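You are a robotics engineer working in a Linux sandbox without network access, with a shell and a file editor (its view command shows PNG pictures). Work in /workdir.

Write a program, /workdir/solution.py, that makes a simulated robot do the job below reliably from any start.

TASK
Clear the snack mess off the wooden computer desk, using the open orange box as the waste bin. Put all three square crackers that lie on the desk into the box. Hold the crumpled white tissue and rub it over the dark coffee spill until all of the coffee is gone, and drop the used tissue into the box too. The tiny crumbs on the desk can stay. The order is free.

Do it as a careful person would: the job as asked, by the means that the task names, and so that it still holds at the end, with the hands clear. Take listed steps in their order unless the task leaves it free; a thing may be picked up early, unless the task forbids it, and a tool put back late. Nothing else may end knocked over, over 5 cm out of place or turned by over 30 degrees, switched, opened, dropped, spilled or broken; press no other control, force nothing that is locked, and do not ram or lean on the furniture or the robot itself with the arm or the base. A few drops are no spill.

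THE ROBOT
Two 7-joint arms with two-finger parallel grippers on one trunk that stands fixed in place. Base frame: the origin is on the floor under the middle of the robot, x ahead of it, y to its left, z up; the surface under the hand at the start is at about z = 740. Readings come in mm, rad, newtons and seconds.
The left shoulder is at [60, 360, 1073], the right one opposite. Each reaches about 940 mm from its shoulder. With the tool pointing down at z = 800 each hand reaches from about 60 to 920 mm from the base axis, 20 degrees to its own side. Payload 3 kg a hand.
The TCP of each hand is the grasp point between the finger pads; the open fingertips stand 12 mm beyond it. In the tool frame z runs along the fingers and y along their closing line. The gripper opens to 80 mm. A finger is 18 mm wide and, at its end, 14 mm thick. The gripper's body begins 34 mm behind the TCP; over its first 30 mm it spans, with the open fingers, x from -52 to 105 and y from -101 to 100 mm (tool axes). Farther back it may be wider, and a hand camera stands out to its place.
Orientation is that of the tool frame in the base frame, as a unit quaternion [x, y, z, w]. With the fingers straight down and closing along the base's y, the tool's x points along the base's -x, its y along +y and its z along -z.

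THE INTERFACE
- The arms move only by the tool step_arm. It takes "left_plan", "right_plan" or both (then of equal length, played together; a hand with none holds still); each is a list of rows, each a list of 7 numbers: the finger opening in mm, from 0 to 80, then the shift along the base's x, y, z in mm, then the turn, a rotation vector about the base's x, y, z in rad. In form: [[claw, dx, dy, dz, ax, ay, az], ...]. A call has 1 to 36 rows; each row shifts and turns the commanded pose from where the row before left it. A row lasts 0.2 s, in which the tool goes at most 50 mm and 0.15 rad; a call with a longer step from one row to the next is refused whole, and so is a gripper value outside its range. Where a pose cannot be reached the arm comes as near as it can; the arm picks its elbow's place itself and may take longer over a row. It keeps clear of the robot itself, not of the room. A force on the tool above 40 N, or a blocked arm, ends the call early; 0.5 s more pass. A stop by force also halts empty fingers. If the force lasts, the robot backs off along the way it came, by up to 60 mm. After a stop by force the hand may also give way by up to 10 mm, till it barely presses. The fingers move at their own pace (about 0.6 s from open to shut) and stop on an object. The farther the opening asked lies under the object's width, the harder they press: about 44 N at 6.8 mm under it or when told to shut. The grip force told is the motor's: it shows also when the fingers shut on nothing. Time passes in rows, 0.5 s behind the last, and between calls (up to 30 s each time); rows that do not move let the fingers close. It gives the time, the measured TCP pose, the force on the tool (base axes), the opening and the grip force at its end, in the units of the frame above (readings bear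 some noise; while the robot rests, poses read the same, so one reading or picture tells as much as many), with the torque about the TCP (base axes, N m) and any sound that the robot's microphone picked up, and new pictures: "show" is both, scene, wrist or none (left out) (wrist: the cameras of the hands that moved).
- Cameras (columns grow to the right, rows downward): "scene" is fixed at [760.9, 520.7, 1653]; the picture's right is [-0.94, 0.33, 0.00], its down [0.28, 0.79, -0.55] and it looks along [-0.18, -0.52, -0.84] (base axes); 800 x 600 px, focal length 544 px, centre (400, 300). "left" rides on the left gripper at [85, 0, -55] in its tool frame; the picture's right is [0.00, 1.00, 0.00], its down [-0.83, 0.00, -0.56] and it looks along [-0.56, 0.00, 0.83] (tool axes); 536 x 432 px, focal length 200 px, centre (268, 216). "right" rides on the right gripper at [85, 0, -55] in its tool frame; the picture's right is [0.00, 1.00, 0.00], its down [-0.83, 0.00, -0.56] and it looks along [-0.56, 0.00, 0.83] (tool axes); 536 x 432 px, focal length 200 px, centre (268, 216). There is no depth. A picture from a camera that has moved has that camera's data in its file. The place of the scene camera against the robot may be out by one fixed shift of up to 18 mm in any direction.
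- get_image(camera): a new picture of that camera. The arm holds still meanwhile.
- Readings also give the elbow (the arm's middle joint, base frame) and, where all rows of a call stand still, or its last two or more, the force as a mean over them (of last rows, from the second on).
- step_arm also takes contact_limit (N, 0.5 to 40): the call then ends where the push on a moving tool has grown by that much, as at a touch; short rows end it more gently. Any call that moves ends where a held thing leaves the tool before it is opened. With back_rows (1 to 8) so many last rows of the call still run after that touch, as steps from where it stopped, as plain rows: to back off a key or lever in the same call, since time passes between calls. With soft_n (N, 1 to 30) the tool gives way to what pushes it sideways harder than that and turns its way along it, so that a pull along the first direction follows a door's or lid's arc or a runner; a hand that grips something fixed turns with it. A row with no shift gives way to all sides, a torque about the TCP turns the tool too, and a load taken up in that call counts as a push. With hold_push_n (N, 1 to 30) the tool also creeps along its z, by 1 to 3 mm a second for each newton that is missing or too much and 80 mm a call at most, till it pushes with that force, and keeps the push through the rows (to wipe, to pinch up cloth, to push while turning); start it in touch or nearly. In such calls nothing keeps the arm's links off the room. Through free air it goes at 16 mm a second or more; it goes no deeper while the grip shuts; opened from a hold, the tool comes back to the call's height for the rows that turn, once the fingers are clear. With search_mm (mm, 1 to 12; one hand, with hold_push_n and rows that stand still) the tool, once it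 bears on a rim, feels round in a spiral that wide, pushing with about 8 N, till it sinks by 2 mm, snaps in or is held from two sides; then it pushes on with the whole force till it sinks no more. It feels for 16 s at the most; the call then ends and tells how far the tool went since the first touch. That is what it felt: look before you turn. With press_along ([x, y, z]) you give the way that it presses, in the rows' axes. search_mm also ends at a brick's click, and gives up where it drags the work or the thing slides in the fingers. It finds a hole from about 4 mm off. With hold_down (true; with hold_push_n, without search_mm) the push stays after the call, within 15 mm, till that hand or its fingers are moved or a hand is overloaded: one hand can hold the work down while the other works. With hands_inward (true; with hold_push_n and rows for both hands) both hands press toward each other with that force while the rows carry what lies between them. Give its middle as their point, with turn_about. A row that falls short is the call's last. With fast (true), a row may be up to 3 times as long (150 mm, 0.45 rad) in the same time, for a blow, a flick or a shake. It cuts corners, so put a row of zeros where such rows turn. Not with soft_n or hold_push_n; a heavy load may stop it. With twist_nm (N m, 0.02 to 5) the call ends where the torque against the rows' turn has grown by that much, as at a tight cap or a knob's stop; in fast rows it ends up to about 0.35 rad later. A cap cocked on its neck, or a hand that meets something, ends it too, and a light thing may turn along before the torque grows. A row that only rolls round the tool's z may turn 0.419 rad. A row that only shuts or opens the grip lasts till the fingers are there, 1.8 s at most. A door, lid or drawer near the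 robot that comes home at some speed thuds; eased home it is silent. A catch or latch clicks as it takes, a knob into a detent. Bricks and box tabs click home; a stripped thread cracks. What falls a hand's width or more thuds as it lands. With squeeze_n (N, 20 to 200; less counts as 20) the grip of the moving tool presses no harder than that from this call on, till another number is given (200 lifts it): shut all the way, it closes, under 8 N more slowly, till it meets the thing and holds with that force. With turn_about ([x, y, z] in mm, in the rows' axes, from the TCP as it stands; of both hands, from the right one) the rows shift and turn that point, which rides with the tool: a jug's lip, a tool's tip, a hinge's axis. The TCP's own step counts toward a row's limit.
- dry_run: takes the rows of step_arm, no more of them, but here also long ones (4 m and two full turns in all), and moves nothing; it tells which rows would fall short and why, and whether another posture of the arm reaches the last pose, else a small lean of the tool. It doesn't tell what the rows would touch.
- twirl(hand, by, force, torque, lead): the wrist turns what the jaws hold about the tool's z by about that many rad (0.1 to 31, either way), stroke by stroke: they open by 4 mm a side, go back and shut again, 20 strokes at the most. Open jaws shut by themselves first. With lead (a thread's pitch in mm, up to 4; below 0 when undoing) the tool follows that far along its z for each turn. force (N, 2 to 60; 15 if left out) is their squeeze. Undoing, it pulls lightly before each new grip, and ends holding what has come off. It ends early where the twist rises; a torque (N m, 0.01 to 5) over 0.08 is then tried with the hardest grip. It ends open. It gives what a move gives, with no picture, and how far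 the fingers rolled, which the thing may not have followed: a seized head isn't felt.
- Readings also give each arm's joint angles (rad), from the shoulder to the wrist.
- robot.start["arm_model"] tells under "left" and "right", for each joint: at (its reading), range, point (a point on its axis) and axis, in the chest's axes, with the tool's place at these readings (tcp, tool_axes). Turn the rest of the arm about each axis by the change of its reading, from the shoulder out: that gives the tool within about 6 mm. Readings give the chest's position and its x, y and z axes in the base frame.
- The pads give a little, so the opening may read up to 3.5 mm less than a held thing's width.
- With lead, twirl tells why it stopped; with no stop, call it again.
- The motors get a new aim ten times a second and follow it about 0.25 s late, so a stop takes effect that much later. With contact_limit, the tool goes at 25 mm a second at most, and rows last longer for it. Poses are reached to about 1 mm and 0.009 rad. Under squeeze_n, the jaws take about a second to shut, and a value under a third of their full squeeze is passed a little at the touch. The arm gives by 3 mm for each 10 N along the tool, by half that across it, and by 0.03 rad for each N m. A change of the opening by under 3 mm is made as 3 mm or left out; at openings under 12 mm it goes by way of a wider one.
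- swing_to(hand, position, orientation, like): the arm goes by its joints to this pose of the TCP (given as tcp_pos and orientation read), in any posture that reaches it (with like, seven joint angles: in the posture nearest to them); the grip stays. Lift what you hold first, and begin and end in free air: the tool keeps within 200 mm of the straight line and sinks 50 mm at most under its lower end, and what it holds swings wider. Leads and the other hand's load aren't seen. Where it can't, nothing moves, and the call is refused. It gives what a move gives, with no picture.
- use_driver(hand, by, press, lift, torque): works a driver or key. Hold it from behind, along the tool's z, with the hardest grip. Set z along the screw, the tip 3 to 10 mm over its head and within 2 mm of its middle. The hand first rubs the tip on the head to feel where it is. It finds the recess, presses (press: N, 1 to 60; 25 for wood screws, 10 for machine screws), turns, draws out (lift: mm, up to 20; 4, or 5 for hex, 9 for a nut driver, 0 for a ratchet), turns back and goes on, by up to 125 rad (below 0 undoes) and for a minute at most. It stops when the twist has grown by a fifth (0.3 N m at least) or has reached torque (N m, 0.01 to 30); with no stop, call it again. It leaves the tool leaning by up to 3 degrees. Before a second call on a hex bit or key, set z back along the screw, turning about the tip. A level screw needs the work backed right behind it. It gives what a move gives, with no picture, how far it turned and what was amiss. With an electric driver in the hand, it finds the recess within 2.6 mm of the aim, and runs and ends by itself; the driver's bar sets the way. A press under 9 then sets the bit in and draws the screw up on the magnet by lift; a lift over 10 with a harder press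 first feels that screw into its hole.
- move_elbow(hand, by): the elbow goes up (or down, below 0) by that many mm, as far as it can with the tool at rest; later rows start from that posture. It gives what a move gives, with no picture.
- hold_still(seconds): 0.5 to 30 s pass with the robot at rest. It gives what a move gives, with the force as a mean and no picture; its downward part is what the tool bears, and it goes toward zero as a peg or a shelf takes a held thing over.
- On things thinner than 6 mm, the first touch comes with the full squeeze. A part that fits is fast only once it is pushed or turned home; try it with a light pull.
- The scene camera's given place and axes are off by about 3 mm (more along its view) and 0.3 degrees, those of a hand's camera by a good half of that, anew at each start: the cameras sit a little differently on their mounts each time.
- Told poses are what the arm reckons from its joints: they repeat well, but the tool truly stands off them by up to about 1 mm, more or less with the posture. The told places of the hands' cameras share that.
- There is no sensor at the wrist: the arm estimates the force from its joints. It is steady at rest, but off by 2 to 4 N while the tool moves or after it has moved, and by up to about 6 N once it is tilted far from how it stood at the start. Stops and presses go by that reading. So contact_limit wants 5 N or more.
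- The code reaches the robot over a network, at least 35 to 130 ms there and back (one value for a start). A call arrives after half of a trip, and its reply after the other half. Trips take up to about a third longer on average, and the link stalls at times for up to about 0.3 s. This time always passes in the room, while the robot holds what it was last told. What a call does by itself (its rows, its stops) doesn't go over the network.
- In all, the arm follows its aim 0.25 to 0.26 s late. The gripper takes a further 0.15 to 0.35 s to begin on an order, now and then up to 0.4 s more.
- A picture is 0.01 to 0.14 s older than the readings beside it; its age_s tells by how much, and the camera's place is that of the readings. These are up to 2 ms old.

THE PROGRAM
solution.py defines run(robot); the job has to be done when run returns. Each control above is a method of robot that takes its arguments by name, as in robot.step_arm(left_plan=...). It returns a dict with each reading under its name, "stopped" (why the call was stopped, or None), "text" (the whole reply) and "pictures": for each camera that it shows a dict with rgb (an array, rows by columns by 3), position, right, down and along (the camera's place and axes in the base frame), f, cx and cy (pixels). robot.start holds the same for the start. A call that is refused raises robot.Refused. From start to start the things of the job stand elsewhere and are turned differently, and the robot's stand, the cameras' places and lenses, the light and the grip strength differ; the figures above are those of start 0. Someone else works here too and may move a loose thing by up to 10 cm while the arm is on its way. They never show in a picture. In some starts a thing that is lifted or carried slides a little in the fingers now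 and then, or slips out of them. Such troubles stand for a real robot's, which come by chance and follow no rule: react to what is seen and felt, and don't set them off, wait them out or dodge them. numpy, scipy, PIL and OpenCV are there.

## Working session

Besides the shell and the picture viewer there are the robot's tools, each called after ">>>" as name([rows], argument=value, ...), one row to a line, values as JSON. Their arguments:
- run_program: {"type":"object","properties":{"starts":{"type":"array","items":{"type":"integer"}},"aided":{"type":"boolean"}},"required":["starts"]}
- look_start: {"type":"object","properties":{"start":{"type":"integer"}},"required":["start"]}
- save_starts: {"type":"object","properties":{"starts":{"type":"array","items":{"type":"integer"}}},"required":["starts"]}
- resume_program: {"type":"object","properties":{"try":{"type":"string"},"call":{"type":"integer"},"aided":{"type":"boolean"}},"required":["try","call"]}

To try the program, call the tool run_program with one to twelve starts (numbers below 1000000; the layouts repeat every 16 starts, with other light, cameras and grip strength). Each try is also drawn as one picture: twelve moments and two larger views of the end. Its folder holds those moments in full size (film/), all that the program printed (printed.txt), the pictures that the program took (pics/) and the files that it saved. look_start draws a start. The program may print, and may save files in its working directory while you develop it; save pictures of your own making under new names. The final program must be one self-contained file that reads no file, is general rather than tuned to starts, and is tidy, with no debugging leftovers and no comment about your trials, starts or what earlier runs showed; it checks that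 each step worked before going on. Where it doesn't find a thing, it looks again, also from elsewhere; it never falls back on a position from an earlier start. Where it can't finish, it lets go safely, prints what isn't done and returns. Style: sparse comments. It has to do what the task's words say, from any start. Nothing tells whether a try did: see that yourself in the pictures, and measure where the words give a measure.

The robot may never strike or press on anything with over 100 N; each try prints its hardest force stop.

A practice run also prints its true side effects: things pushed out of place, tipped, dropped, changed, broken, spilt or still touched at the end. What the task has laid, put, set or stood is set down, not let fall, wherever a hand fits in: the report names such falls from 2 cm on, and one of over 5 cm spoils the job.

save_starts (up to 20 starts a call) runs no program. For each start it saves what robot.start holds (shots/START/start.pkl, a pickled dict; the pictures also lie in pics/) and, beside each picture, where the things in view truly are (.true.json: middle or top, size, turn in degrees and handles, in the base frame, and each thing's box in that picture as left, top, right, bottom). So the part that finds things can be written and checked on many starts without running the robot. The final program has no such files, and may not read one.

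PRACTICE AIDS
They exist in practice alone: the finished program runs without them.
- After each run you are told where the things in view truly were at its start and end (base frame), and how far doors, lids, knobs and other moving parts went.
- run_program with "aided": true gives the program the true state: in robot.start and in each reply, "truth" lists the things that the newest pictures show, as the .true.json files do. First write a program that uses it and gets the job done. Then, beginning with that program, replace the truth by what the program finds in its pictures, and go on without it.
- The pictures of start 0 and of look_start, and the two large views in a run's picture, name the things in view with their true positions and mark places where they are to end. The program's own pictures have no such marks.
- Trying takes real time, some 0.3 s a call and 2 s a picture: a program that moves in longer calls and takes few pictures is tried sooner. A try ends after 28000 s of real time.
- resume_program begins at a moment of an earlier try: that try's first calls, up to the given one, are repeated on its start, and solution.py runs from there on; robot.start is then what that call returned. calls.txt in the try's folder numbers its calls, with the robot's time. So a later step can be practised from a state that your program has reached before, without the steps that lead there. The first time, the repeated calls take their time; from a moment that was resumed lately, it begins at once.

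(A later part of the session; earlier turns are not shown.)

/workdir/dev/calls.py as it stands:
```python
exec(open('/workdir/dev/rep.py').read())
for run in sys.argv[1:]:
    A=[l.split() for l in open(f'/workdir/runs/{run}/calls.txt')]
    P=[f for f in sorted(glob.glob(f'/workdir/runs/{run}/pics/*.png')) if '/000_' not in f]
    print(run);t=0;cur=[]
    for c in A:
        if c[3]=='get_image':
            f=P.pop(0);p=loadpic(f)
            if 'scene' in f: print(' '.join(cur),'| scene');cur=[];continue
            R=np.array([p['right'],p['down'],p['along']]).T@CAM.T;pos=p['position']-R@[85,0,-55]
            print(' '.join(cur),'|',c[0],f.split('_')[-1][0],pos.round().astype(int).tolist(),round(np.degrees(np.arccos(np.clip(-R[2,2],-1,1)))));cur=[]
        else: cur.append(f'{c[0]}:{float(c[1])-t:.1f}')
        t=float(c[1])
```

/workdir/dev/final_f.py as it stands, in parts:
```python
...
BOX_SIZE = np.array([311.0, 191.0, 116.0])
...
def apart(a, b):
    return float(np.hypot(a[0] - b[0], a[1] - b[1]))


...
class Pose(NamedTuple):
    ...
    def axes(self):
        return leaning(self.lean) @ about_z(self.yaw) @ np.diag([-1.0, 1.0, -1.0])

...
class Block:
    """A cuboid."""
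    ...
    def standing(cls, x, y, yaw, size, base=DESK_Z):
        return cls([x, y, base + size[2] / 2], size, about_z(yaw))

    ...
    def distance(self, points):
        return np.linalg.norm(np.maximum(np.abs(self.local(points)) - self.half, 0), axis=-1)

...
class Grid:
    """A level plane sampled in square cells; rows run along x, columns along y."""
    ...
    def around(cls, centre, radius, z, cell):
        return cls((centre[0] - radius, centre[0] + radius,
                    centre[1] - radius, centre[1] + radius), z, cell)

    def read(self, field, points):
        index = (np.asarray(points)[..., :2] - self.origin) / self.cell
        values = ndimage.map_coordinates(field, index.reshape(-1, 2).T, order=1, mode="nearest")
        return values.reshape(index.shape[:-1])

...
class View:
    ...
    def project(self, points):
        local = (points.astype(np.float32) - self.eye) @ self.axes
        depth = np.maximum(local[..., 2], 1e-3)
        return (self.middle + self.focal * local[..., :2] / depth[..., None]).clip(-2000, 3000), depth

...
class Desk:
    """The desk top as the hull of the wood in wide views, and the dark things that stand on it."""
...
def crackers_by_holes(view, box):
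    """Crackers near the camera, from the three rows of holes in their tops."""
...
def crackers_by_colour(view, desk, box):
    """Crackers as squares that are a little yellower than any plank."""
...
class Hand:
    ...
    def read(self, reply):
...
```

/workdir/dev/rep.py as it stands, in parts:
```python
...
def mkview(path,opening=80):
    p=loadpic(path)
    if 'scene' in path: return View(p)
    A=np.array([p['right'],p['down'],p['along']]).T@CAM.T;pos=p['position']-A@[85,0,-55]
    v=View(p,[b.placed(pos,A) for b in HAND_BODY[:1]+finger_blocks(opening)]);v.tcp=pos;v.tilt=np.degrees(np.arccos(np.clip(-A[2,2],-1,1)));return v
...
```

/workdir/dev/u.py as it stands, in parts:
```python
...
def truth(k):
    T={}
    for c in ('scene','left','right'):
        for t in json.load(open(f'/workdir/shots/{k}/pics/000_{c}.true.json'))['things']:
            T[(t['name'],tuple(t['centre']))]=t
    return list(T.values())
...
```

>>> run_program(starts=[260,261,262,263,264,265,266,267,268,269,270,271])

```text
start 260: the program ran to its end; ended at 502 s after 190 calls; force stops 0; side effects: none; picture: runs/044_start260/film.png
truly, at the start (base frame, mm): cracker middle [633.0, -83.0, 744.0], turned 119.0 degrees; shoe box middle [755.0, -250.0, 798.0], turned 0.0 degrees; cracker middle [643.0, 1.0, 744.0], turned 131.0 degrees; cracker middle [733.0, -61.0, 744.0], turned 69.0 degrees; crumpled tissue middle [716.0, 282.0, 745.0], its own corners [[599.0, 251.0, 742.0], [775.0, 178.0, 741.0], [835.0, 314.0, 740.0], [656.0, 386.0, 747.0]], 98% lying open
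truly, at the end (base frame, mm): cracker middle [721.0, -273.0, 748.0], turned 90.0 degrees; shoe box middle [755.0, -250.0, 798.0], turned 0.0 degrees; cracker middle [791.0, -228.0, 748.0], turned 90.0 degrees; crumpled tissue middle [723.0, -229.0, 768.0], its own corners [[676.0, -254.0, 792.0], [704.0, -269.0, 806.0], [779.0, -266.0, 774.0], [760.0, -177.0, 794.0]], 29% lying open; white laptop lid middle [745.0, -540.0, 754.0], turned to -0.0 degrees (shut 0.0, open 110.0); white laptop middle [750.0, -540.0, 745.0], turned 180.0 degrees
truly, parts that move: white laptop lid turns from 0 (shut) to 110 (open) degrees: -0 at the start, -0 to -0 on the way, -0 at the end; monitor power key slides from 0 (shut) to 2 (open) mm: -0 at the start, -0 to -0 on the way, -0 at the end; black laptop lid turns from 0 (shut) to 110 (open) degrees: 94 at the start, 94 to 94 on the way, 94 at the end; black laptop power key slides from 0 (shut) to 2 (open) mm: -0 at the start, -0 to -0 on the way, -0 at the end

start 261: the program ran to its end; ended at 349 s after 163 calls; force stops 0; side effects: none; picture: runs/044_start261/film.png
truly, at the start (base frame, mm): cracker middle [722.0, 87.0, 744.0], turned -164.0 degrees; shoe box middle [755.0, -150.0, 798.0], turned 0.0 degrees; cracker middle [635.0, 115.0, 744.0], turned -46.0 degrees; cracker middle [783.0, 16.0, 744.0], turned -156.0 degrees; crumpled tissue middle [716.0, 382.0, 745.0], its own corners [[599.0, 351.0, 742.0], [775.0, 278.0, 741.0], [835.0, 414.0, 740.0], [656.0, 486.0, 747.0]], 98% lying open; white laptop lid middle [745.0, -440.0, 754.0], turned to -0.0 degrees (shut 0.0, open 110.0)
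truly, at the end (base frame, mm): cracker middle [794.0, -125.0, 748.0], turned -90.0 degrees; shoe box middle [755.0, -150.0, 798.0], turned 0.0 degrees; cracker middle [724.0, -125.0, 748.0], turned 0.0 degrees; crumpled tissue middle [725.0, -133.0, 771.0], its own corners [[666.0, -115.0, 793.0], [738.0, -208.0, 744.0], [763.0, -72.0, 749.0], [717.0, -91.0, 829.0]], 33% lying open; white laptop lid middle [745.0, -440.0, 754.0], turned to -0.0 degrees (shut 0.0, open 110.0); white laptop middle [750.0, -440.0, 745.0], turned 180.0 degrees
truly, parts that move: white laptop lid turns from 0 (shut) to 110 (open) degrees: -0 at the start, -0 to -0 on the way, -0 at the end; monitor power key slides from 0 (shut) to 2 (open) mm: -0 at the start, -0 to -0 on the way, -0 at the end; black laptop power key slides from 0 (shut) to 2 (open) mm: -0 at the start, -0 to -0 on the way, -0 at the end; black laptop lid turns from 0 (shut) to 110 (open) degrees: 94 at the start, 94 to 94 on the way, 94 at the end

start 262: the program ran to its end; ended at 434 s after 216 calls; force stops 0; side effects: none; picture: runs/044_start262/film.png
truly, at the start (base frame, mm): cracker middle [870.0, 186.0, 744.0], turned 77.0 degrees; shoe box middle [755.0, -150.0, 798.0], turned 0.0 degrees; cracker middle [765.0, 29.0, 744.0], turned -73.0 degrees; cracker middle [627.0, 138.0, 744.0], turned 128.0 degrees; crumpled tissue middle [716.0, 382.0, 745.0], its own corners [[599.0, 351.0, 742.0], [775.0, 278.0, 741.0], [835.0, 414.0, 740.0], [656.0, 486.0, 747.0]], 98% lying open
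truly, at the end (base frame, mm): cracker middle [721.0, -127.0, 757.0], turned 180.0 degrees; shoe box middle [755.0, -150.0, 798.0], turned 0.0 degrees; cracker middle [793.0, -125.0, 748.0], turned -90.0 degrees; cracker middle [721.0, -126.0, 748.0], turned -180.0 degrees; crumpled tissue middle [722.0, -140.0, 771.0], its own corners [[757.0, -228.0, 745.0], [775.0, -96.0, 783.0], [666.0, -129.0, 758.0], [715.0, -125.0, 770.0]], 29% lying open; white laptop lid middle [745.0, -440.0, 754.0], turned to -0.0 degrees (shut 0.0, open 110.0); white laptop middle [750.0, -440.0, 745.0], turned 180.0 degrees
truly, parts that move: white laptop lid turns from 0 (shut) to 110 (open) degrees: -0 at the start, -0 to -0 on the way, -0 at the end; monitor power key slides from 0 (shut) to 2 (open) mm: -0 at the start, -0 to -0 on the way, -0 at the end; black laptop power key slides from 0 (shut) to 2 (open) mm: -0 at the start, -0 to -0 on the way, -0 at the end; black laptop lid turns from 0 (shut) to 110 (open) degrees: 94 at the start, 94 to 94 on the way, 94 at the end
Trying again: the cracker is not where it was.
Trying again: the right hand lost what it held.

start 263: the program ran to its end; ended at 354 s after 162 calls; force stops 0; side effects: none; picture: runs/044_start263/film.png
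truly, at the start (base frame, mm): cracker middle [660.0, 16.0, 744.0], turned 4.0 degrees; shoe box middle [736.0, -196.0, 798.0], turned -4.0 degrees; cracker middle [738.0, 18.0, 744.0], turned 64.0 degrees; cracker middle [837.0, 206.0, 744.0], turned -126.0 degrees; crumpled tissue middle [716.0, 332.0, 745.0], its own corners [[599.0, 301.0, 742.0], [775.0, 228.0, 741.0], [835.0, 364.0, 740.0], [656.0, 436.0, 747.0]], 98% lying open
truly, at the end (base frame, mm): cracker middle [703.0, -159.0, 748.0], turned -4.0 degrees; shoe box middle [736.0, -196.0, 798.0], turned -4.0 degrees; crumpled tissue middle [787.0, -171.0, 771.0], its own corners [[854.0, -136.0, 761.0], [796.0, -151.0, 778.0], [727.0, -208.0, 759.0], [774.0, -224.0, 816.0]], 33% lying open; white laptop lid middle [745.0, -490.0, 754.0], turned to -0.0 degrees (shut 0.0, open 110.0); white laptop middle [750.0, -490.0, 745.0], turned 180.0 degrees
truly, parts that move: white laptop lid turns from 0 (shut) to 110 (open) degrees: -0 at the start, -0 to -0 on the way, -0 at the end; monitor power key slides from 0 (shut) to 2 (open) mm: -0 at the start, -0 to -0 on the way, -0 at the end; black laptop lid turns from 0 (shut) to 110 (open) degrees: 94 at the start, 94 to 94 on the way, 94 at the end; black laptop power key slides from 0 (shut) to 2 (open) mm: -0 at the start, -0 to -0 on the way, -0 at the end

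start 264: the program ran to its end; ended at 400 s after 192 calls; force stops 0; side effects: none; picture: runs/044_start264/film.png
truly, at the start (base frame, mm): cracker middle [660.0, 131.0, 744.0], turned 93.0 degrees; shoe box middle [755.0, -150.0, 798.0], turned 0.0 degrees; cracker middle [785.0, 49.0, 744.0], turned -104.0 degrees; cracker middle [870.0, 187.0, 744.0], turned 104.0 degrees; crumpled tissue middle [716.0, 382.0, 745.0], its own corners [[599.0, 351.0, 742.0], [775.0, 278.0, 741.0], [835.0, 414.0, 740.0], [656.0, 486.0, 747.0]], 98% lying open; white laptop lid middle [745.0, -440.0, 754.0], turned to -0.0 degrees (shut 0.0, open 110.0)
truly, at the end (base frame, mm): shoe box middle [755.0, -150.0, 798.0], turned 0.0 degrees; cracker middle [790.0, -131.0, 748.0], turned -90.0 degrees; cracker middle [718.0, -124.0, 757.0], turned -180.0 degrees; crumpled tissue middle [720.0, -136.0, 769.0], its own corners [[634.0, -127.0, 755.0], [725.0, -200.0, 798.0], [753.0, -84.0, 762.0], [741.0, -112.0, 790.0]], 32% lying open; white laptop lid middle [745.0, -440.0, 754.0], turned to -0.0 degrees (shut 0.0, open 110.0); white laptop middle [750.0, -440.0, 745.0], turned 180.0 degrees
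truly, parts that move: white laptop lid turns from 0 (shut) to 110 (open) degrees: -0 at the start, -0 to -0 on the way, -0 at the end; monitor power key slides from 0 (shut) to 2 (open) mm: -0 at the start, -0 to -0 on the way, -0 at the end; black laptop power key slides from 0 (shut) to 2 (open) mm: -0 at the start, -0 to -0 on the way, -0 at the end; black laptop lid turns from 0 (shut) to 110 (open) degrees: 94 at the start, 94 to 94 on the way, 94 at the end
Trying again: the cracker is not where it was.

start 265: the program ran to its end; ended at 443 s after 224 calls; force stops 0; side effects: none; picture: runs/044_start265/film.png
truly, at the start (base frame, mm): cracker middle [648.0, 25.0, 744.0], turned 138.0 degrees; shoe box middle [755.0, -150.0, 798.0], turned 0.0 degrees; cracker middle [731.0, 19.0, 744.0], turned -175.0 degrees; cracker middle [825.0, 252.0, 744.0], turned -22.0 degrees; crumpled tissue middle [716.0, 382.0, 745.0], its own corners [[599.0, 351.0, 742.0], [775.0, 278.0, 741.0], [835.0, 414.0, 740.0], [656.0, 486.0, 747.0]], 98% lying open
truly, at the end (base frame, mm): shoe box middle [755.0, -150.0, 798.0], turned 0.0 degrees; cracker middle [792.0, -124.0, 748.0], turned -180.0 degrees; crumpled tissue middle [724.0, -129.0, 768.0], its own corners [[646.0, -125.0, 758.0], [726.0, -205.0, 744.0], [790.0, -92.0, 759.0], [737.0, -105.0, 817.0]], 36% lying open; white laptop lid middle [745.0, -440.0, 754.0], turned to -0.0 degrees (shut 0.0, open 110.0); white laptop middle [750.0, -440.0, 745.0], turned 180.0 degrees
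truly, parts that move: monitor power key slides from 0 (shut) to 2 (open) mm: -0 at the start, -0 to -0 on the way, -0 at the end; white laptop lid turns from 0 (shut) to 110 (open) degrees: -0 at the start, -0 to -0 on the way, -0 at the end; black laptop power key slides from 0 (shut) to 2 (open) mm: -0 at the start, -0 to -0 on the way, -0 at the end; black laptop lid turns from 0 (shut) to 110 (open) degrees: 94 at the start, 94 to 94 on the way, 94 at the end
Trying again: the right hand lost what it held.
Trying again: the right hand lost what it held.
Trying again: the right hand lost what it held.

start 266: the program ran to its end; ended at 387 s after 186 calls; force stops 0; side effects: none; picture: runs/044_start266/film.png
truly, at the start (base frame, mm): cracker middle [860.0, 38.0, 744.0], turned 109.0 degrees; shoe box middle [755.0, -200.0, 798.0], turned 0.0 degrees; cracker middle [622.0, 31.0, 744.0], turned -171.0 degrees; cracker middle [874.0, 169.0, 744.0], turned -98.0 degrees; crumpled tissue middle [716.0, 332.0, 745.0], its own corners [[599.0, 301.0, 742.0], [775.0, 228.0, 741.0], [835.0, 364.0, 740.0], [656.0, 436.0, 747.0]], 98% lying open
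truly, at the end (base frame, mm): cracker middle [793.0, -173.0, 748.0], turned 180.0 degrees; shoe box middle [755.0, -200.0, 798.0], turned 0.0 degrees; cracker middle [722.0, -174.0, 748.0], turned -90.0 degrees; cracker middle [718.0, -225.0, 748.0], turned -179.0 degrees; crumpled tissue middle [720.0, -179.0, 763.0], its own corners [[633.0, -185.0, 763.0], [731.0, -244.0, 755.0], [781.0, -174.0, 753.0], [749.0, -162.0, 786.0]], 32% lying open; white laptop lid middle [745.0, -490.0, 754.0], turned to -0.0 degrees (shut 0.0, open 110.0); white laptop middle [750.0, -490.0, 745.0], turned 180.0 degrees
truly, parts that move: white laptop lid turns from 0 (shut) to 110 (open) degrees: -0 at the start, -0 to -0 on the way, -0 at the end; monitor power key slides from 0 (shut) to 2 (open) mm: -0 at the start, -0 to -0 on the way, -0 at the end; black laptop power key slides from 0 (shut) to 2 (open) mm: -0 at the start, -0 to -0 on the way, -0 at the end; black laptop lid turns from 0 (shut) to 110 (open) degrees: 94 at the start, 94 to 94 on the way, 94 at the end

start 267: the program ran to its end; ended at 444 s after 209 calls; force stops 0; side effects: none; picture: runs/044_start267/film.png
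truly, at the start (base frame, mm): cracker middle [616.0, 64.0, 744.0], turned 111.0 degrees; shoe box middle [740.0, -216.0, 798.0], turned 13.0 degrees; cracker middle [851.0, 32.0, 744.0], turned -66.0 degrees; cracker middle [861.0, 308.0, 744.0], turned -19.0 degrees; crumpled tissue middle [716.0, 332.0, 745.0], its own corners [[599.0, 301.0, 742.0], [775.0, 228.0, 741.0], [835.0, 364.0, 740.0], [656.0, 436.0, 747.0]], 98% lying open
truly, at the end (base frame, mm): shoe box middle [740.0, -216.0, 798.0], turned 13.0 degrees; cracker middle [782.0, -232.0, 748.0], turned -78.0 degrees; cracker middle [713.0, -249.0, 748.0], turned -77.0 degrees; crumpled tissue middle [695.0, -201.0, 762.0], its own corners [[658.0, -272.0, 751.0], [729.0, -252.0, 800.0], [734.0, -154.0, 744.0], [646.0, -148.0, 803.0]], 40% lying open; white laptop lid middle [745.0, -490.0, 754.0], turned to -0.0 degrees (shut 0.0, open 110.0); white laptop middle [750.0, -490.0, 745.0], turned 180.0 degrees
truly, parts that move: white laptop lid turns from 0 (shut) to 110 (open) degrees: -0 at the start, -0 to -0 on the way, -0 at the end; monitor power key slides from 0 (shut) to 2 (open) mm: -0 at the start, -0 to -0 on the way, -0 at the end; black laptop lid turns from 0 (shut) to 110 (open) degrees: 94 at the start, 94 to 94 on the way, 94 at the end; black laptop power key slides from 0 (shut) to 2 (open) mm: -0 at the start, -0 to -0 on the way, -0 at the end
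Trying again: the left hand lost what it held.

start 268: the program ran to its end; ended at 361 s after 167 calls; force stops 0; side effects: none; picture: runs/044_start268/film.png
truly, at the start (base frame, mm): cracker middle [845.0, 75.0, 744.0], turned 93.0 degrees; shoe box middle [772.0, -297.0, 798.0], turned 7.0 degrees; cracker middle [631.0, -81.0, 744.0], turned -16.0 degrees; cracker middle [624.0, 40.0, 744.0], turned 163.0 degrees; crumpled tissue middle [716.0, 282.0, 745.0], its own corners [[599.0, 251.0, 742.0], [775.0, 178.0, 741.0], [835.0, 314.0, 740.0], [656.0, 386.0, 747.0]], 98% lying open
truly, at the end (base frame, mm): cracker middle [735.0, -275.0, 748.0], turned -173.0 degrees; shoe box middle [772.0, -297.0, 798.0], turned 7.0 degrees; cracker middle [741.0, -324.0, 748.0], turned -83.0 degrees; cracker middle [813.0, -316.0, 748.0], turned 97.0 degrees; crumpled tissue middle [761.0, -332.0, 761.0], its own corners [[692.0, -355.0, 767.0], [756.0, -380.0, 794.0], [835.0, -302.0, 756.0], [739.0, -254.0, 775.0]], 36% lying open; white laptop lid middle [745.0, -540.0, 754.0], turned to -0.0 degrees (shut 0.0, open 110.0); white laptop middle [750.0, -540.0, 745.0], turned 180.0 degrees
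truly, parts that move: white laptop lid turns from 0 (shut) to 110 (open) degrees: -0 at the start, -0 to -0 on the way, -0 at the end; monitor power key slides from 0 (shut) to 2 (open) mm: -0 at the start, -0 to -0 on the way, -0 at the end; black laptop power key slides from 0 (shut) to 2 (open) mm: -0 at the start, -0 to -0 on the way, -0 at the end; black laptop lid turns from 0 (shut) to 110 (open) degrees: 94 at the start, 94 to 94 on the way, 94 at the end

start 269: the program ran to its end; ended at 364 s after 164 calls; force stops 0; side effects: none; picture: runs/044_start269/film.png
truly, at the start (base frame, mm): cracker middle [656.0, 13.0, 744.0], turned 15.0 degrees; shoe box middle [755.0, -200.0, 798.0], turned 0.0 degrees; cracker middle [777.0, 39.0, 744.0], turned 41.0 degrees; cracker middle [867.0, 175.0, 744.0], turned -65.0 degrees; crumpled tissue middle [716.0, 332.0, 745.0], its own corners [[599.0, 301.0, 742.0], [775.0, 228.0, 741.0], [835.0, 364.0, 740.0], [656.0, 436.0, 747.0]], 98% lying open
truly, at the end (base frame, mm): cracker middle [718.0, -168.0, 748.0], turned 0.0 degrees; shoe box middle [755.0, -200.0, 798.0], turned 0.0 degrees; cracker middle [791.0, -179.0, 748.0], turned 90.0 degrees; cracker middle [719.0, -230.0, 748.0], turned -180.0 degrees; crumpled tissue middle [711.0, -175.0, 763.0], its own corners [[641.0, -206.0, 766.0], [725.0, -207.0, 803.0], [741.0, -128.0, 756.0], [725.0, -125.0, 805.0]], 25% lying open; white laptop lid middle [745.0, -490.0, 754.0], turned to -0.0 degrees (shut 0.0, open 110.0); white laptop middle [750.0, -490.0, 745.0], turned 180.0 degrees
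truly, parts that move: white laptop lid turns from 0 (shut) to 110 (open) degrees: -0 at the start, -0 to -0 on the way, -0 at the end; monitor power key slides from 0 (shut) to 2 (open) mm: -0 at the start, -0 to -0 on the way, -0 at the end; black laptop power key slides from 0 (shut) to 2 (open) mm: -0 at the start, -0 to -0 on the way, -0 at the end; black laptop lid turns from 0 (shut) to 110 (open) degrees: 94 at the start, 94 to 94 on the way, 94 at the end

start 270: the program ran to its end; ended at 361 s after 165 calls; force stops 0; side effects: none; picture: runs/044_start270/film.png
truly, at the start (base frame, mm): cracker middle [655.0, 91.0, 744.0], turned 169.0 degrees; shoe box middle [795.0, -207.0, 798.0], turned -83.0 degrees; cracker middle [620.0, -33.0, 744.0], turned -144.0 degrees; cracker middle [854.0, 230.0, 744.0], turned -162.0 degrees; crumpled tissue middle [716.0, 332.0, 745.0], its own corners [[599.0, 301.0, 742.0], [775.0, 228.0, 741.0], [835.0, 364.0, 740.0], [656.0, 436.0, 747.0]], 98% lying open
truly, at the end (base frame, mm): cracker middle [825.0, -239.0, 748.0], turned -173.0 degrees; shoe box middle [795.0, -207.0, 798.0], turned -83.0 degrees; cracker middle [773.0, -245.0, 748.0], turned 97.0 degrees; cracker middle [763.0, -175.0, 748.0], turned 7.0 degrees; crumpled tissue middle [822.0, -232.0, 762.0], its own corners [[775.0, -170.0, 772.0], [778.0, -258.0, 754.0], [880.0, -279.0, 755.0], [858.0, -221.0, 808.0]], 28% lying open; white laptop lid middle [745.0, -490.0, 754.0], turned to -0.0 degrees (shut 0.0, open 110.0); white laptop middle [750.0, -490.0, 745.0], turned 180.0 degrees
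truly, parts that move: monitor power key slides from 0 (shut) to 2 (open) mm: -0 at the start, -0 to -0 on the way, -0 at the end; white laptop lid turns from 0 (shut) to 110 (open) degrees: -0 at the start, -0 to -0 on the way, -0 at the end; black laptop lid turns from 0 (shut) to 110 (open) degrees: 94 at the start, 94 to 94 on the way, 94 at the end; black laptop power key slides from 0 (shut) to 2 (open) mm: -0 at the start, -0 to -0 on the way, -0 at the end

start 271: the program ran to its end; ended at 591 s after 306 calls; force stops 0; side effects: none; picture: runs/044_start271/film.png
truly, at the start (base frame, mm): cracker middle [865.0, 20.0, 744.0], turned 41.0 degrees; shoe box middle [801.0, -223.0, 798.0], turned 92.0 degrees; cracker middle [778.0, -21.0, 744.0], turned 179.0 degrees; cracker middle [880.0, 134.0, 744.0], turned 63.0 degrees; crumpled tissue middle [716.0, 282.0, 745.0], its own corners [[599.0, 251.0, 742.0], [775.0, 178.0, 741.0], [835.0, 314.0, 740.0], [656.0, 386.0, 747.0]], 98% lying open; black vape middle [934.0, 322.0, 784.0], turned -10.0 degrees
truly, at the end (base frame, mm): cracker middle [775.0, -191.0, 748.0], turned -178.0 degrees; shoe box middle [801.0, -223.0, 798.0], turned 92.0 degrees; cracker middle [776.0, -258.0, 748.0], turned -88.0 degrees; cracker middle [831.0, -262.0, 748.0], turned 2.0 degrees; crumpled tissue middle [782.0, -262.0, 766.0], its own corners [[783.0, -336.0, 751.0], [830.0, -290.0, 799.0], [771.0, -200.0, 753.0], [765.0, -228.0, 803.0]], 30% lying open; white laptop lid middle [745.0, -540.0, 754.0], turned to -0.0 degrees (shut 0.0, open 110.0); white laptop middle [750.0, -540.0, 745.0], turned 180.0 degrees
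truly, parts that move: white laptop lid turns from 0 (shut) to 110 (open) degrees: -0 at the start, -0 to -0 on the way, -0 at the end; monitor power key slides from 0 (shut) to 2 (open) mm: -0 at the start, -0 to -0 on the way, -0 at the end; black laptop lid turns from 0 (shut) to 110 (open) degrees: 94 at the start, 94 to 94 on the way, 94 at the end; black laptop power key slides from 0 (shut) to 2 (open) mm: -0 at the start, -0 to -0 on the way, -0 at the end
Trying again: the cracker is not where it was.
Trying again: the cracker is not where it was.
Trying again: the right hand closed on nothing.
Trying again: the right hand closed on nothing.
Trying again: the right hand closed on nothing.
Trying again: the right hand closed on nothing.
Trying again: the right hand closed on nothing.
Trying again: the cracker is not where it was.
Trying again: the cracker is not where it was.
```

```bash
cd /workdir && python3 dev/ends2.py $(ls runs | grep 044_) ; python3 dev/calls.py 044_start271 | head -90; cat dev/tr.py
```

```text
044_start260 passes 6
044_start261 passes 3
044_start262 passes 3
044_start263 passes 3
044_start264 passes 3
044_start265 passes 3
044_start266 passes 3
044_start267 passes 3
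044_start268 passes 3
044_start269 passes 3
044_start270 passes 3
044_start271 passes 3
044_start271
1:1.7 2:2.5 | 3 r [804, -229, 993] 0
4:3.3 5:1.7 | 6 l [671, 220, 1019] 0
7:3.4 | 8 l [874, 134, 895] 25
9:2.1 | 10 l [873, 136, 804] 25
11:1.7 | 12 l [877, 134, 769] 25
13:1.6 | 14 l [877, 133, 808] 25
15:7.4 16:0.7 17:0.8 18:1.7 19:1.0 20:2.2 21:4.3 22:0.8 23:1.4 24:1.3 | 25 l [663, 36, 895] 25
26:3.6 27:2.7 | 28 r [664, 33, 897] 0
29:2.1 | 30 r [667, 31, 805] 1
31:1.6 | 32 r [667, 31, 845] 0
33:1.6 | 34 r [668, 31, 885] 0
35:1.4 36:4.1 | 37 r [760, 57, 896] 15
38:2.0 | 39 r [760, 61, 804] 15
40:1.6 | 41 r [757, 55, 770] 15
42:5.4 43:0.8 44:1.8 45:1.5 46:2.4 | 47 r [805, -225, 992] 0
48:2.3 49:1.5 50:10.0 51:0.8 52:1.2 53:1.3 54:1.3 | 55 r [804, -226, 991] 0
56:3.5 | 57 r [764, 105, 896] 25
58:2.9 59:1.3 | 60 r [771, 104, 805] 25
61:1.6 | 62 r [771, 104, 845] 25
63:1.7 | 64 r [771, 104, 885] 25
65:1.5 66:2.0 | 67 r [732, 88, 897] 10
68:2.2 69:1.6 | 70 r [737, 87, 805] 15
71:1.6 | 72 r [736, 89, 771] 15
73:1.8 | 74 r [736, 89, 810] 15
75:7.0 76:0.8 77:2.0 78:1.3 79:1.6 | 80 r [735, 89, 897] 15
81:1.8 82:1.5 | 83 r [737, 90, 804] 15
84:1.6 | 85 r [736, 89, 771] 15
86:1.5 | 87 r [736, 89, 811] 15
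88:7.0 89:0.8 90:1.8 91:1.3 92:1.7 93:3.7 94:3.6 | 95 l [782, -19, 895] 25
96:2.2 | 97 l [777, -20, 804] 25
98:1.6 | 99 l [776, -19, 770] 25
100:1.5 | 101 l [776, -19, 808] 25
102:7.1 103:0.7 104:1.9 105:0.7 106:1.6 107:4.4 108:0.7 109:0.8 110:1.3 111:1.4 | 112 l [662, 34, 895] 26
113:4.3 114:3.2 | 115 r [663, 29, 896] 5
116:2.2 | 117 r [666, 32, 806] 5
118:1.7 | 119 r [666, 31, 770] 5
120:5.3 121:0.8 122:1.8 123:1.5 124:3.0 | 125 r [804, -225, 991] 0
126:1.5 127:1.4 128:9.6 129:0.7 130:1.2 131:1.3 132:1.2 | 133 r [803, -222, 990] 0
134:3.0 | 135 r [774, 105, 897] 30
136:2.0 137:1.5 | 138 r [775, 109, 804] 35
139:1.9 140:1.1 141:1.6 | 142 r [778, 107, 770] 35
143:1.8 | 144 r [778, 106, 809] 35
145:7.1 146:0.7 147:1.8 148:1.3 149:1.5 150:6.8 151:3.7 | 152 l [859, 30, 895] 30
153:2.7 | 154 l [856, 27, 804] 30
155:1.6 | 156 l [855, 28, 769] 30
157:1.5 | 158 l [855, 29, 808] 30
159:7.1 160:0.7 161:1.8 162:0.8 163:2.1 164:4.4 165:0.8 166:1.3 167:1.4 | 168 l [649, 50, 895] 30
169:3.8 170:2.8 | 171 r [659, 39, 896] 5
172:2.1 | 173 r [663, 39, 805] 5
174:1.6 | 175 r [663, 39, 769] 5
176:5.3 177:0.7 178:0.8 179:2.0 180:1.7 181:2.1 | 182 r [802, -222, 990] 0
183:5.7 184:1.1 185:9.5 186:0.8 187:0.8 188:1.3 189:1.5 190:1.2 | 191 r [804, -226, 990] 0
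192:2.9 | 193 r [736, 88, 896] 10
194:2.3 195:1.3 | 196 r [734, 90, 805] 15
197:2.0 198:1.2 199:1.7 | 200 r [738, 93, 769] 15
201:5.8 202:0.7 203:0.8 204:1.8 205:1.1 206:1.4 207:1.4 | 208 r [771, 106, 896] 30
209:1.6 210:1.4 | 211 r [772, 108, 805] 30
212:1.6 | 213 r [772, 105, 769] 30
214:5.0 215:0.8 216:2.0 217:1.3 218:1.5 219:1.8 | 220 r [731, 93, 896] 15
221:6.4 222:2.5 | 223 l [782, 107, 894] 10
224:3.4 225:2.1 | 226 r [803, -220, 991] 0
227:3.4 228:1.7 | 229 l [714, 280, 924] 0
230:1.4 | 231 l [715, 280, 785] 0
232:4.9 233:1.1 234:2.4 235:1.6 236:1.3 237:3.2 | 238 r [741, 88, 896] 11
239:0.8 | 240 r [750, 94, 896] 12
241:3.2 242:3.0 243:1.9 244:4.4 245:7.8 246:7.7 247:2.4 248:1.6 249:2.1 250:3.3 | 251 r [751, 95, 896] 11
252:3.3 253:2.2 254:1.2 255:4.1 256:0.7 257:1.8 258:7.8 259:7.7 260:5.0 261:1.4 262:2.7 263:3.3 | 264 r [751, 94, 896] 11
265:3.2 266:2.3 267:2.0 268:4.0 269:0.7 270:1.9 271:7.7 272:7.8 273:7.8 274:0.7 275:1.4 276:2.9 277:3.3 | 278 r [751, 94, 895] 11
279:2.2 | 280 r [804, -226, 992] 1
281:2.6 282:2.5 283:2.2 284:1.5 285:1.6 | 286 l [707, 51, 924] 0
287:2.7 288:3.0 | 289 r [714, 61, 926] 0
290:1.7 | 291 r [713, 62, 785] 0
292:5.0 293:1.1 294:5.8 295:1.6 296:1.1 297:3.1 | 298 r [805, -226, 990] 1
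299:1.1 300:1.9 301:8.5 302:1.7 303:2.6 304:0.7 | 305 r [801, -222, 992] 0
# replay cracker sightings of a logger-free run
exec(open('/workdir/dev/rep.py').read())
for run in sys.argv[1:]:
    k=int(run.split('start')[1])%16;b=[t for t in truth(k) if 'box' in t['name']][0]
    box=Block.standing(*b['centre'][:2],np.radians(b['yaw']),BOX_SIZE)
    w=sorted(glob.glob(f'/workdir/runs/{run}/pics/*_left.png'))[1]
    desk=Desk([mkview(w)]+[mkview(f'/workdir/runs/{run}/pics/000_{c}.png') for c in('left','right')],box)
    print(run)
    for f in sorted(glob.glob(f'/workdir/runs/{run}/pics/*.png'))[3:]:
        if 'scene' in f: continue
        v=mkview(f,66)
        if box.distance(np.array([*v.tcp[:2],800]))==0: continue
        C=find_crackers(v,desk,box)
        if C or v.tcp[2]<780: print(' ',f.split('/')[-1][:5],v.tcp.round().astype(int),[(*c.centre[:2].round().astype(int).tolist(),round(np.degrees(c.yaw))) for c in C])
```

View /tmp/a.png

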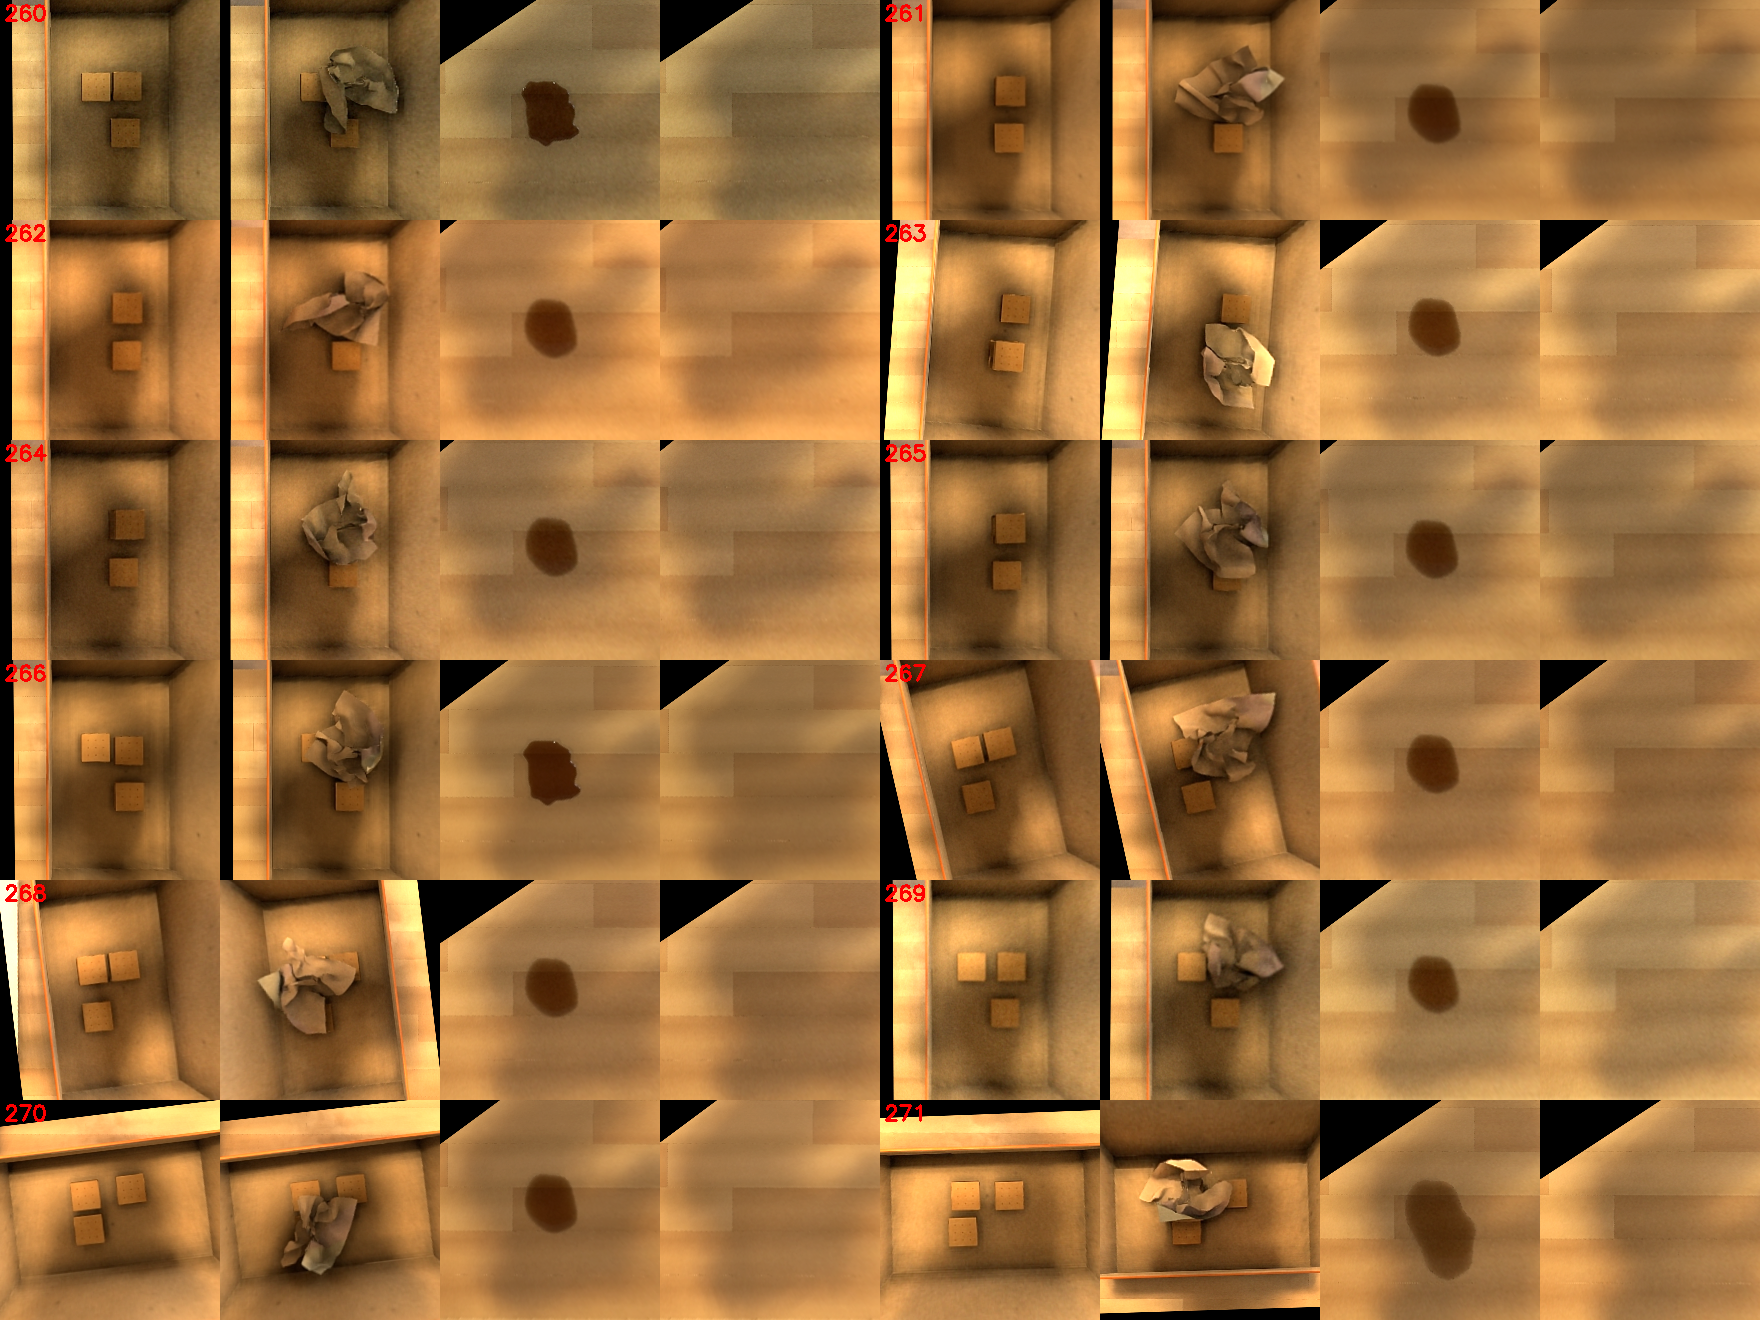

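```bash
cd /workdir && python3 dev/tr.py 044_start271 | head -60; cat > /tmp/c8.py <<'EOF'
exec(open('/workdir/dev/rep.py').read())
run='044_start271';k=271%16;b=[t for t in truth(k) if 'box' in t['name']][0]
box=Block.standing(*b['centre'][:2],np.radians(b['yaw']),BOX_SIZE)
w=sorted(glob.glob(f'/workdir/runs/{run}/pics/*_left.png'))[1]
desk=Desk([mkview(w)]+[mkview(f'/workdir/runs/{run}/pics/000_{c}.png') for c in('left','right')],box)
g=Grid.around((745,80),90,744,0.9);ims=[]
for f in sorted(glob.glob(f'/workdir/runs/{run}/pics/*.png'))[7:]:
    if 'scene' in f: continue
    v=mkview(f,66)
    if box.distance(np.array([*v.tcp[:2],800]))==0 or apart(v.tcp,(745,80))>110: continue
    px,_=v.project(g.points);im=cv2.convertScaleAbs(cv2.remap(cv2.imread(f),px,None,cv2.INTER_LINEAR),alpha=1.3)
    for C,col in((crackers_by_holes(v,box),(0,255,0)),(crackers_by_colour(v,desk,box),(255,0,0))):
        for c in C:
            P=np.array([c.centre[:2]+(c.axes@[a,b,0])[:2] for a,b in((22,22),(22,-22),(-22,-22),(-22,22))])
            cv2.polylines(im,[((P-g.origin)/g.cell)[:,::-1].astype(np.int32)],True,col,1)
    cv2.putText(im,f.split('/')[-1][:5]+' %d'%v.tcp[2],(4,14),0,0.45,(0,0,255),1);ims.append(im)
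ims=ims[:36]
while len(ims)%9: ims.append(ims[0]*0)
cv2.imwrite('/tmp/b.png',np.vstack([np.hstack(ims[i:i+9]) for i in range(0,len(ims),9)]))
EOF
python3 /tmp/c8.py
```

```text
044_start271
  007_l [ 671  220 1019] [(864, 18, 41), (778, -24, 0), (879, 131, 62)]
  010_l [874 134 895] [(878, 133, 63), (777, -22, -1), (864, 19, 41)]
  012_l [873 136 804] [(877, 134, 64)]
  014_l [877 134 769] []
  017_l [877 133 808] [(878, 133, 63), (863, 20, 41)]
  031_l [663  36 895] [(664, 32, 64), (865, 19, 42), (778, -22, -2)]
  035_r [664  33 897] [(667, 31, 64), (780, -24, 0), (869, 16, 42)]
  037_r [667  31 805] [(699, 40, 63), (781, -25, -1), (875, 11, 45)]
  040_r [667  31 845] [(759, 57, 52), (780, -25, -2), (868, 18, 44)]
  042_r [668  31 885] [(759, 57, 52), (780, -25, -1), (869, 16, 43), (772, 101, 12)]
  046_r [760  57 896] [(781, -21, -1), (760, 60, 52), (869, 19, 41)]
  048_r [760  61 804] [(782, -22, -1), (760, 60, 52), (870, 20, 41), (764, 105, 53)]
  050_r [757  55 770] [(782, -22, 0), (761, 61, 52), (872, 20, 41)]
  070_r [764 105 896] [(869, 19, 41), (737, 89, 79), (771, 103, -4)]
  073_r [771 104 805] [(781, -25, -1), (736, 91, 22), (880, 9, 47)]
  076_r [771 104 845] [(781, -24, -1), (869, 17, 40), (735, 91, 24)]
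  078_r [771 104 885] [(781, -24, -1), (870, 17, 41), (737, 91, 27)]
  081_r [732  88 897] [(781, -23, -1), (870, 18, 41), (737, 87, -7)]
  085_r [737  87 805] [(782, -25, -1), (735, 89, 2)]
  087_r [736  89 771] [(784, -26, -1)]
  090_r [736  89 810] [(782, -25, -1), (735, 88, 4)]
  097_r [735  89 897] [(781, -24, -2), (870, 16, 42), (736, 90, 26)]
  101_r [737  90 804] [(783, -24, -1), (736, 89, 6)]
  103_r [736  89 771] [(784, -25, -1)]
  105_r [736  89 811] [(782, -24, -2), (736, 90, 24)]
  115_l [782 -19 895] [(863, 21, 41), (777, -20, -1)]
  117_l [777 -20 804] [(862, 22, 41), (777, -19, -1)]
  119_l [776 -19 770] [(777, -38, 0)]
  122_l [776 -19 808] [(862, 22, 41), (777, -19, -1)]
  135_l [662  34 895] [(662, 30, 5), (734, 88, 53), (864, 21, 43)]
  138_r [663  29 896] [(666, 31, 5), (870, 20, 40), (741, 91, 25), (775, 104, 22)]
  141_r [666  32 806] [(666, 31, 5), (784, 92, 61)]
  143_r [666  31 770] [(666, 31, 5)]
  161_r [774 105 897] [(864, 22, 41), (736, 91, 5), (775, 109, 83)]
  164_r [775 109 804] [(865, 22, 41), (738, 93, 6), (777, 107, 20)]
  169_r [778 107 770] [(864, 22, 41), (756, 100, 14)]
  171_r [778 106 809] [(865, 22, 41), (737, 92, 0), (777, 107, 19)]
  181_l [859  30 895] [(863, 20, 41)]
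  183_l [856  27 804] [(862, 21, 41)]
  185_l [855  28 769] []
  187_l [855  29 808] [(863, 20, 41)]
  198_l [649  50 895] [(658, 39, 47), (725, 85, 53), (765, 106, 80)]
  202_r [659  39 896] [(664, 39, 47), (736, 87, 1), (775, 101, 25)]
  204_r [663  39 805] [(663, 39, 47), (734, 87, 27)]
  206_r [663  39 769] [(663, 39, 46)]
  226_r [736  88 896] [(733, 91, 83), (779, 107, 0)]
  229_r [734  90 805] [(737, 93, 28), (777, 108, 3)]
  234_r [738  93 769] [(737, 92, -2), (777, 106, 17)]
  242_r [771 106 896] [(734, 91, 84), (777, 108, -3)]
  245_r [772 108 805] [(738, 92, -4), (777, 107, 21)]
  247_r [772 105 769] [(746, 94, 13)]
  255_r [731  93 896] [(734, 91, -5), (777, 108, 84)]
  259_l [782 107 894] [(732, 90, 23), (771, 104, -6)]
  265_l [714 280 924] [(732, 94, 23), (772, 114, 30)]
  275_r [741  88 896] [(766, 103, 79), (732, 89, 23)]
  277_r [750  94 896] [(735, 87, 0)]
```

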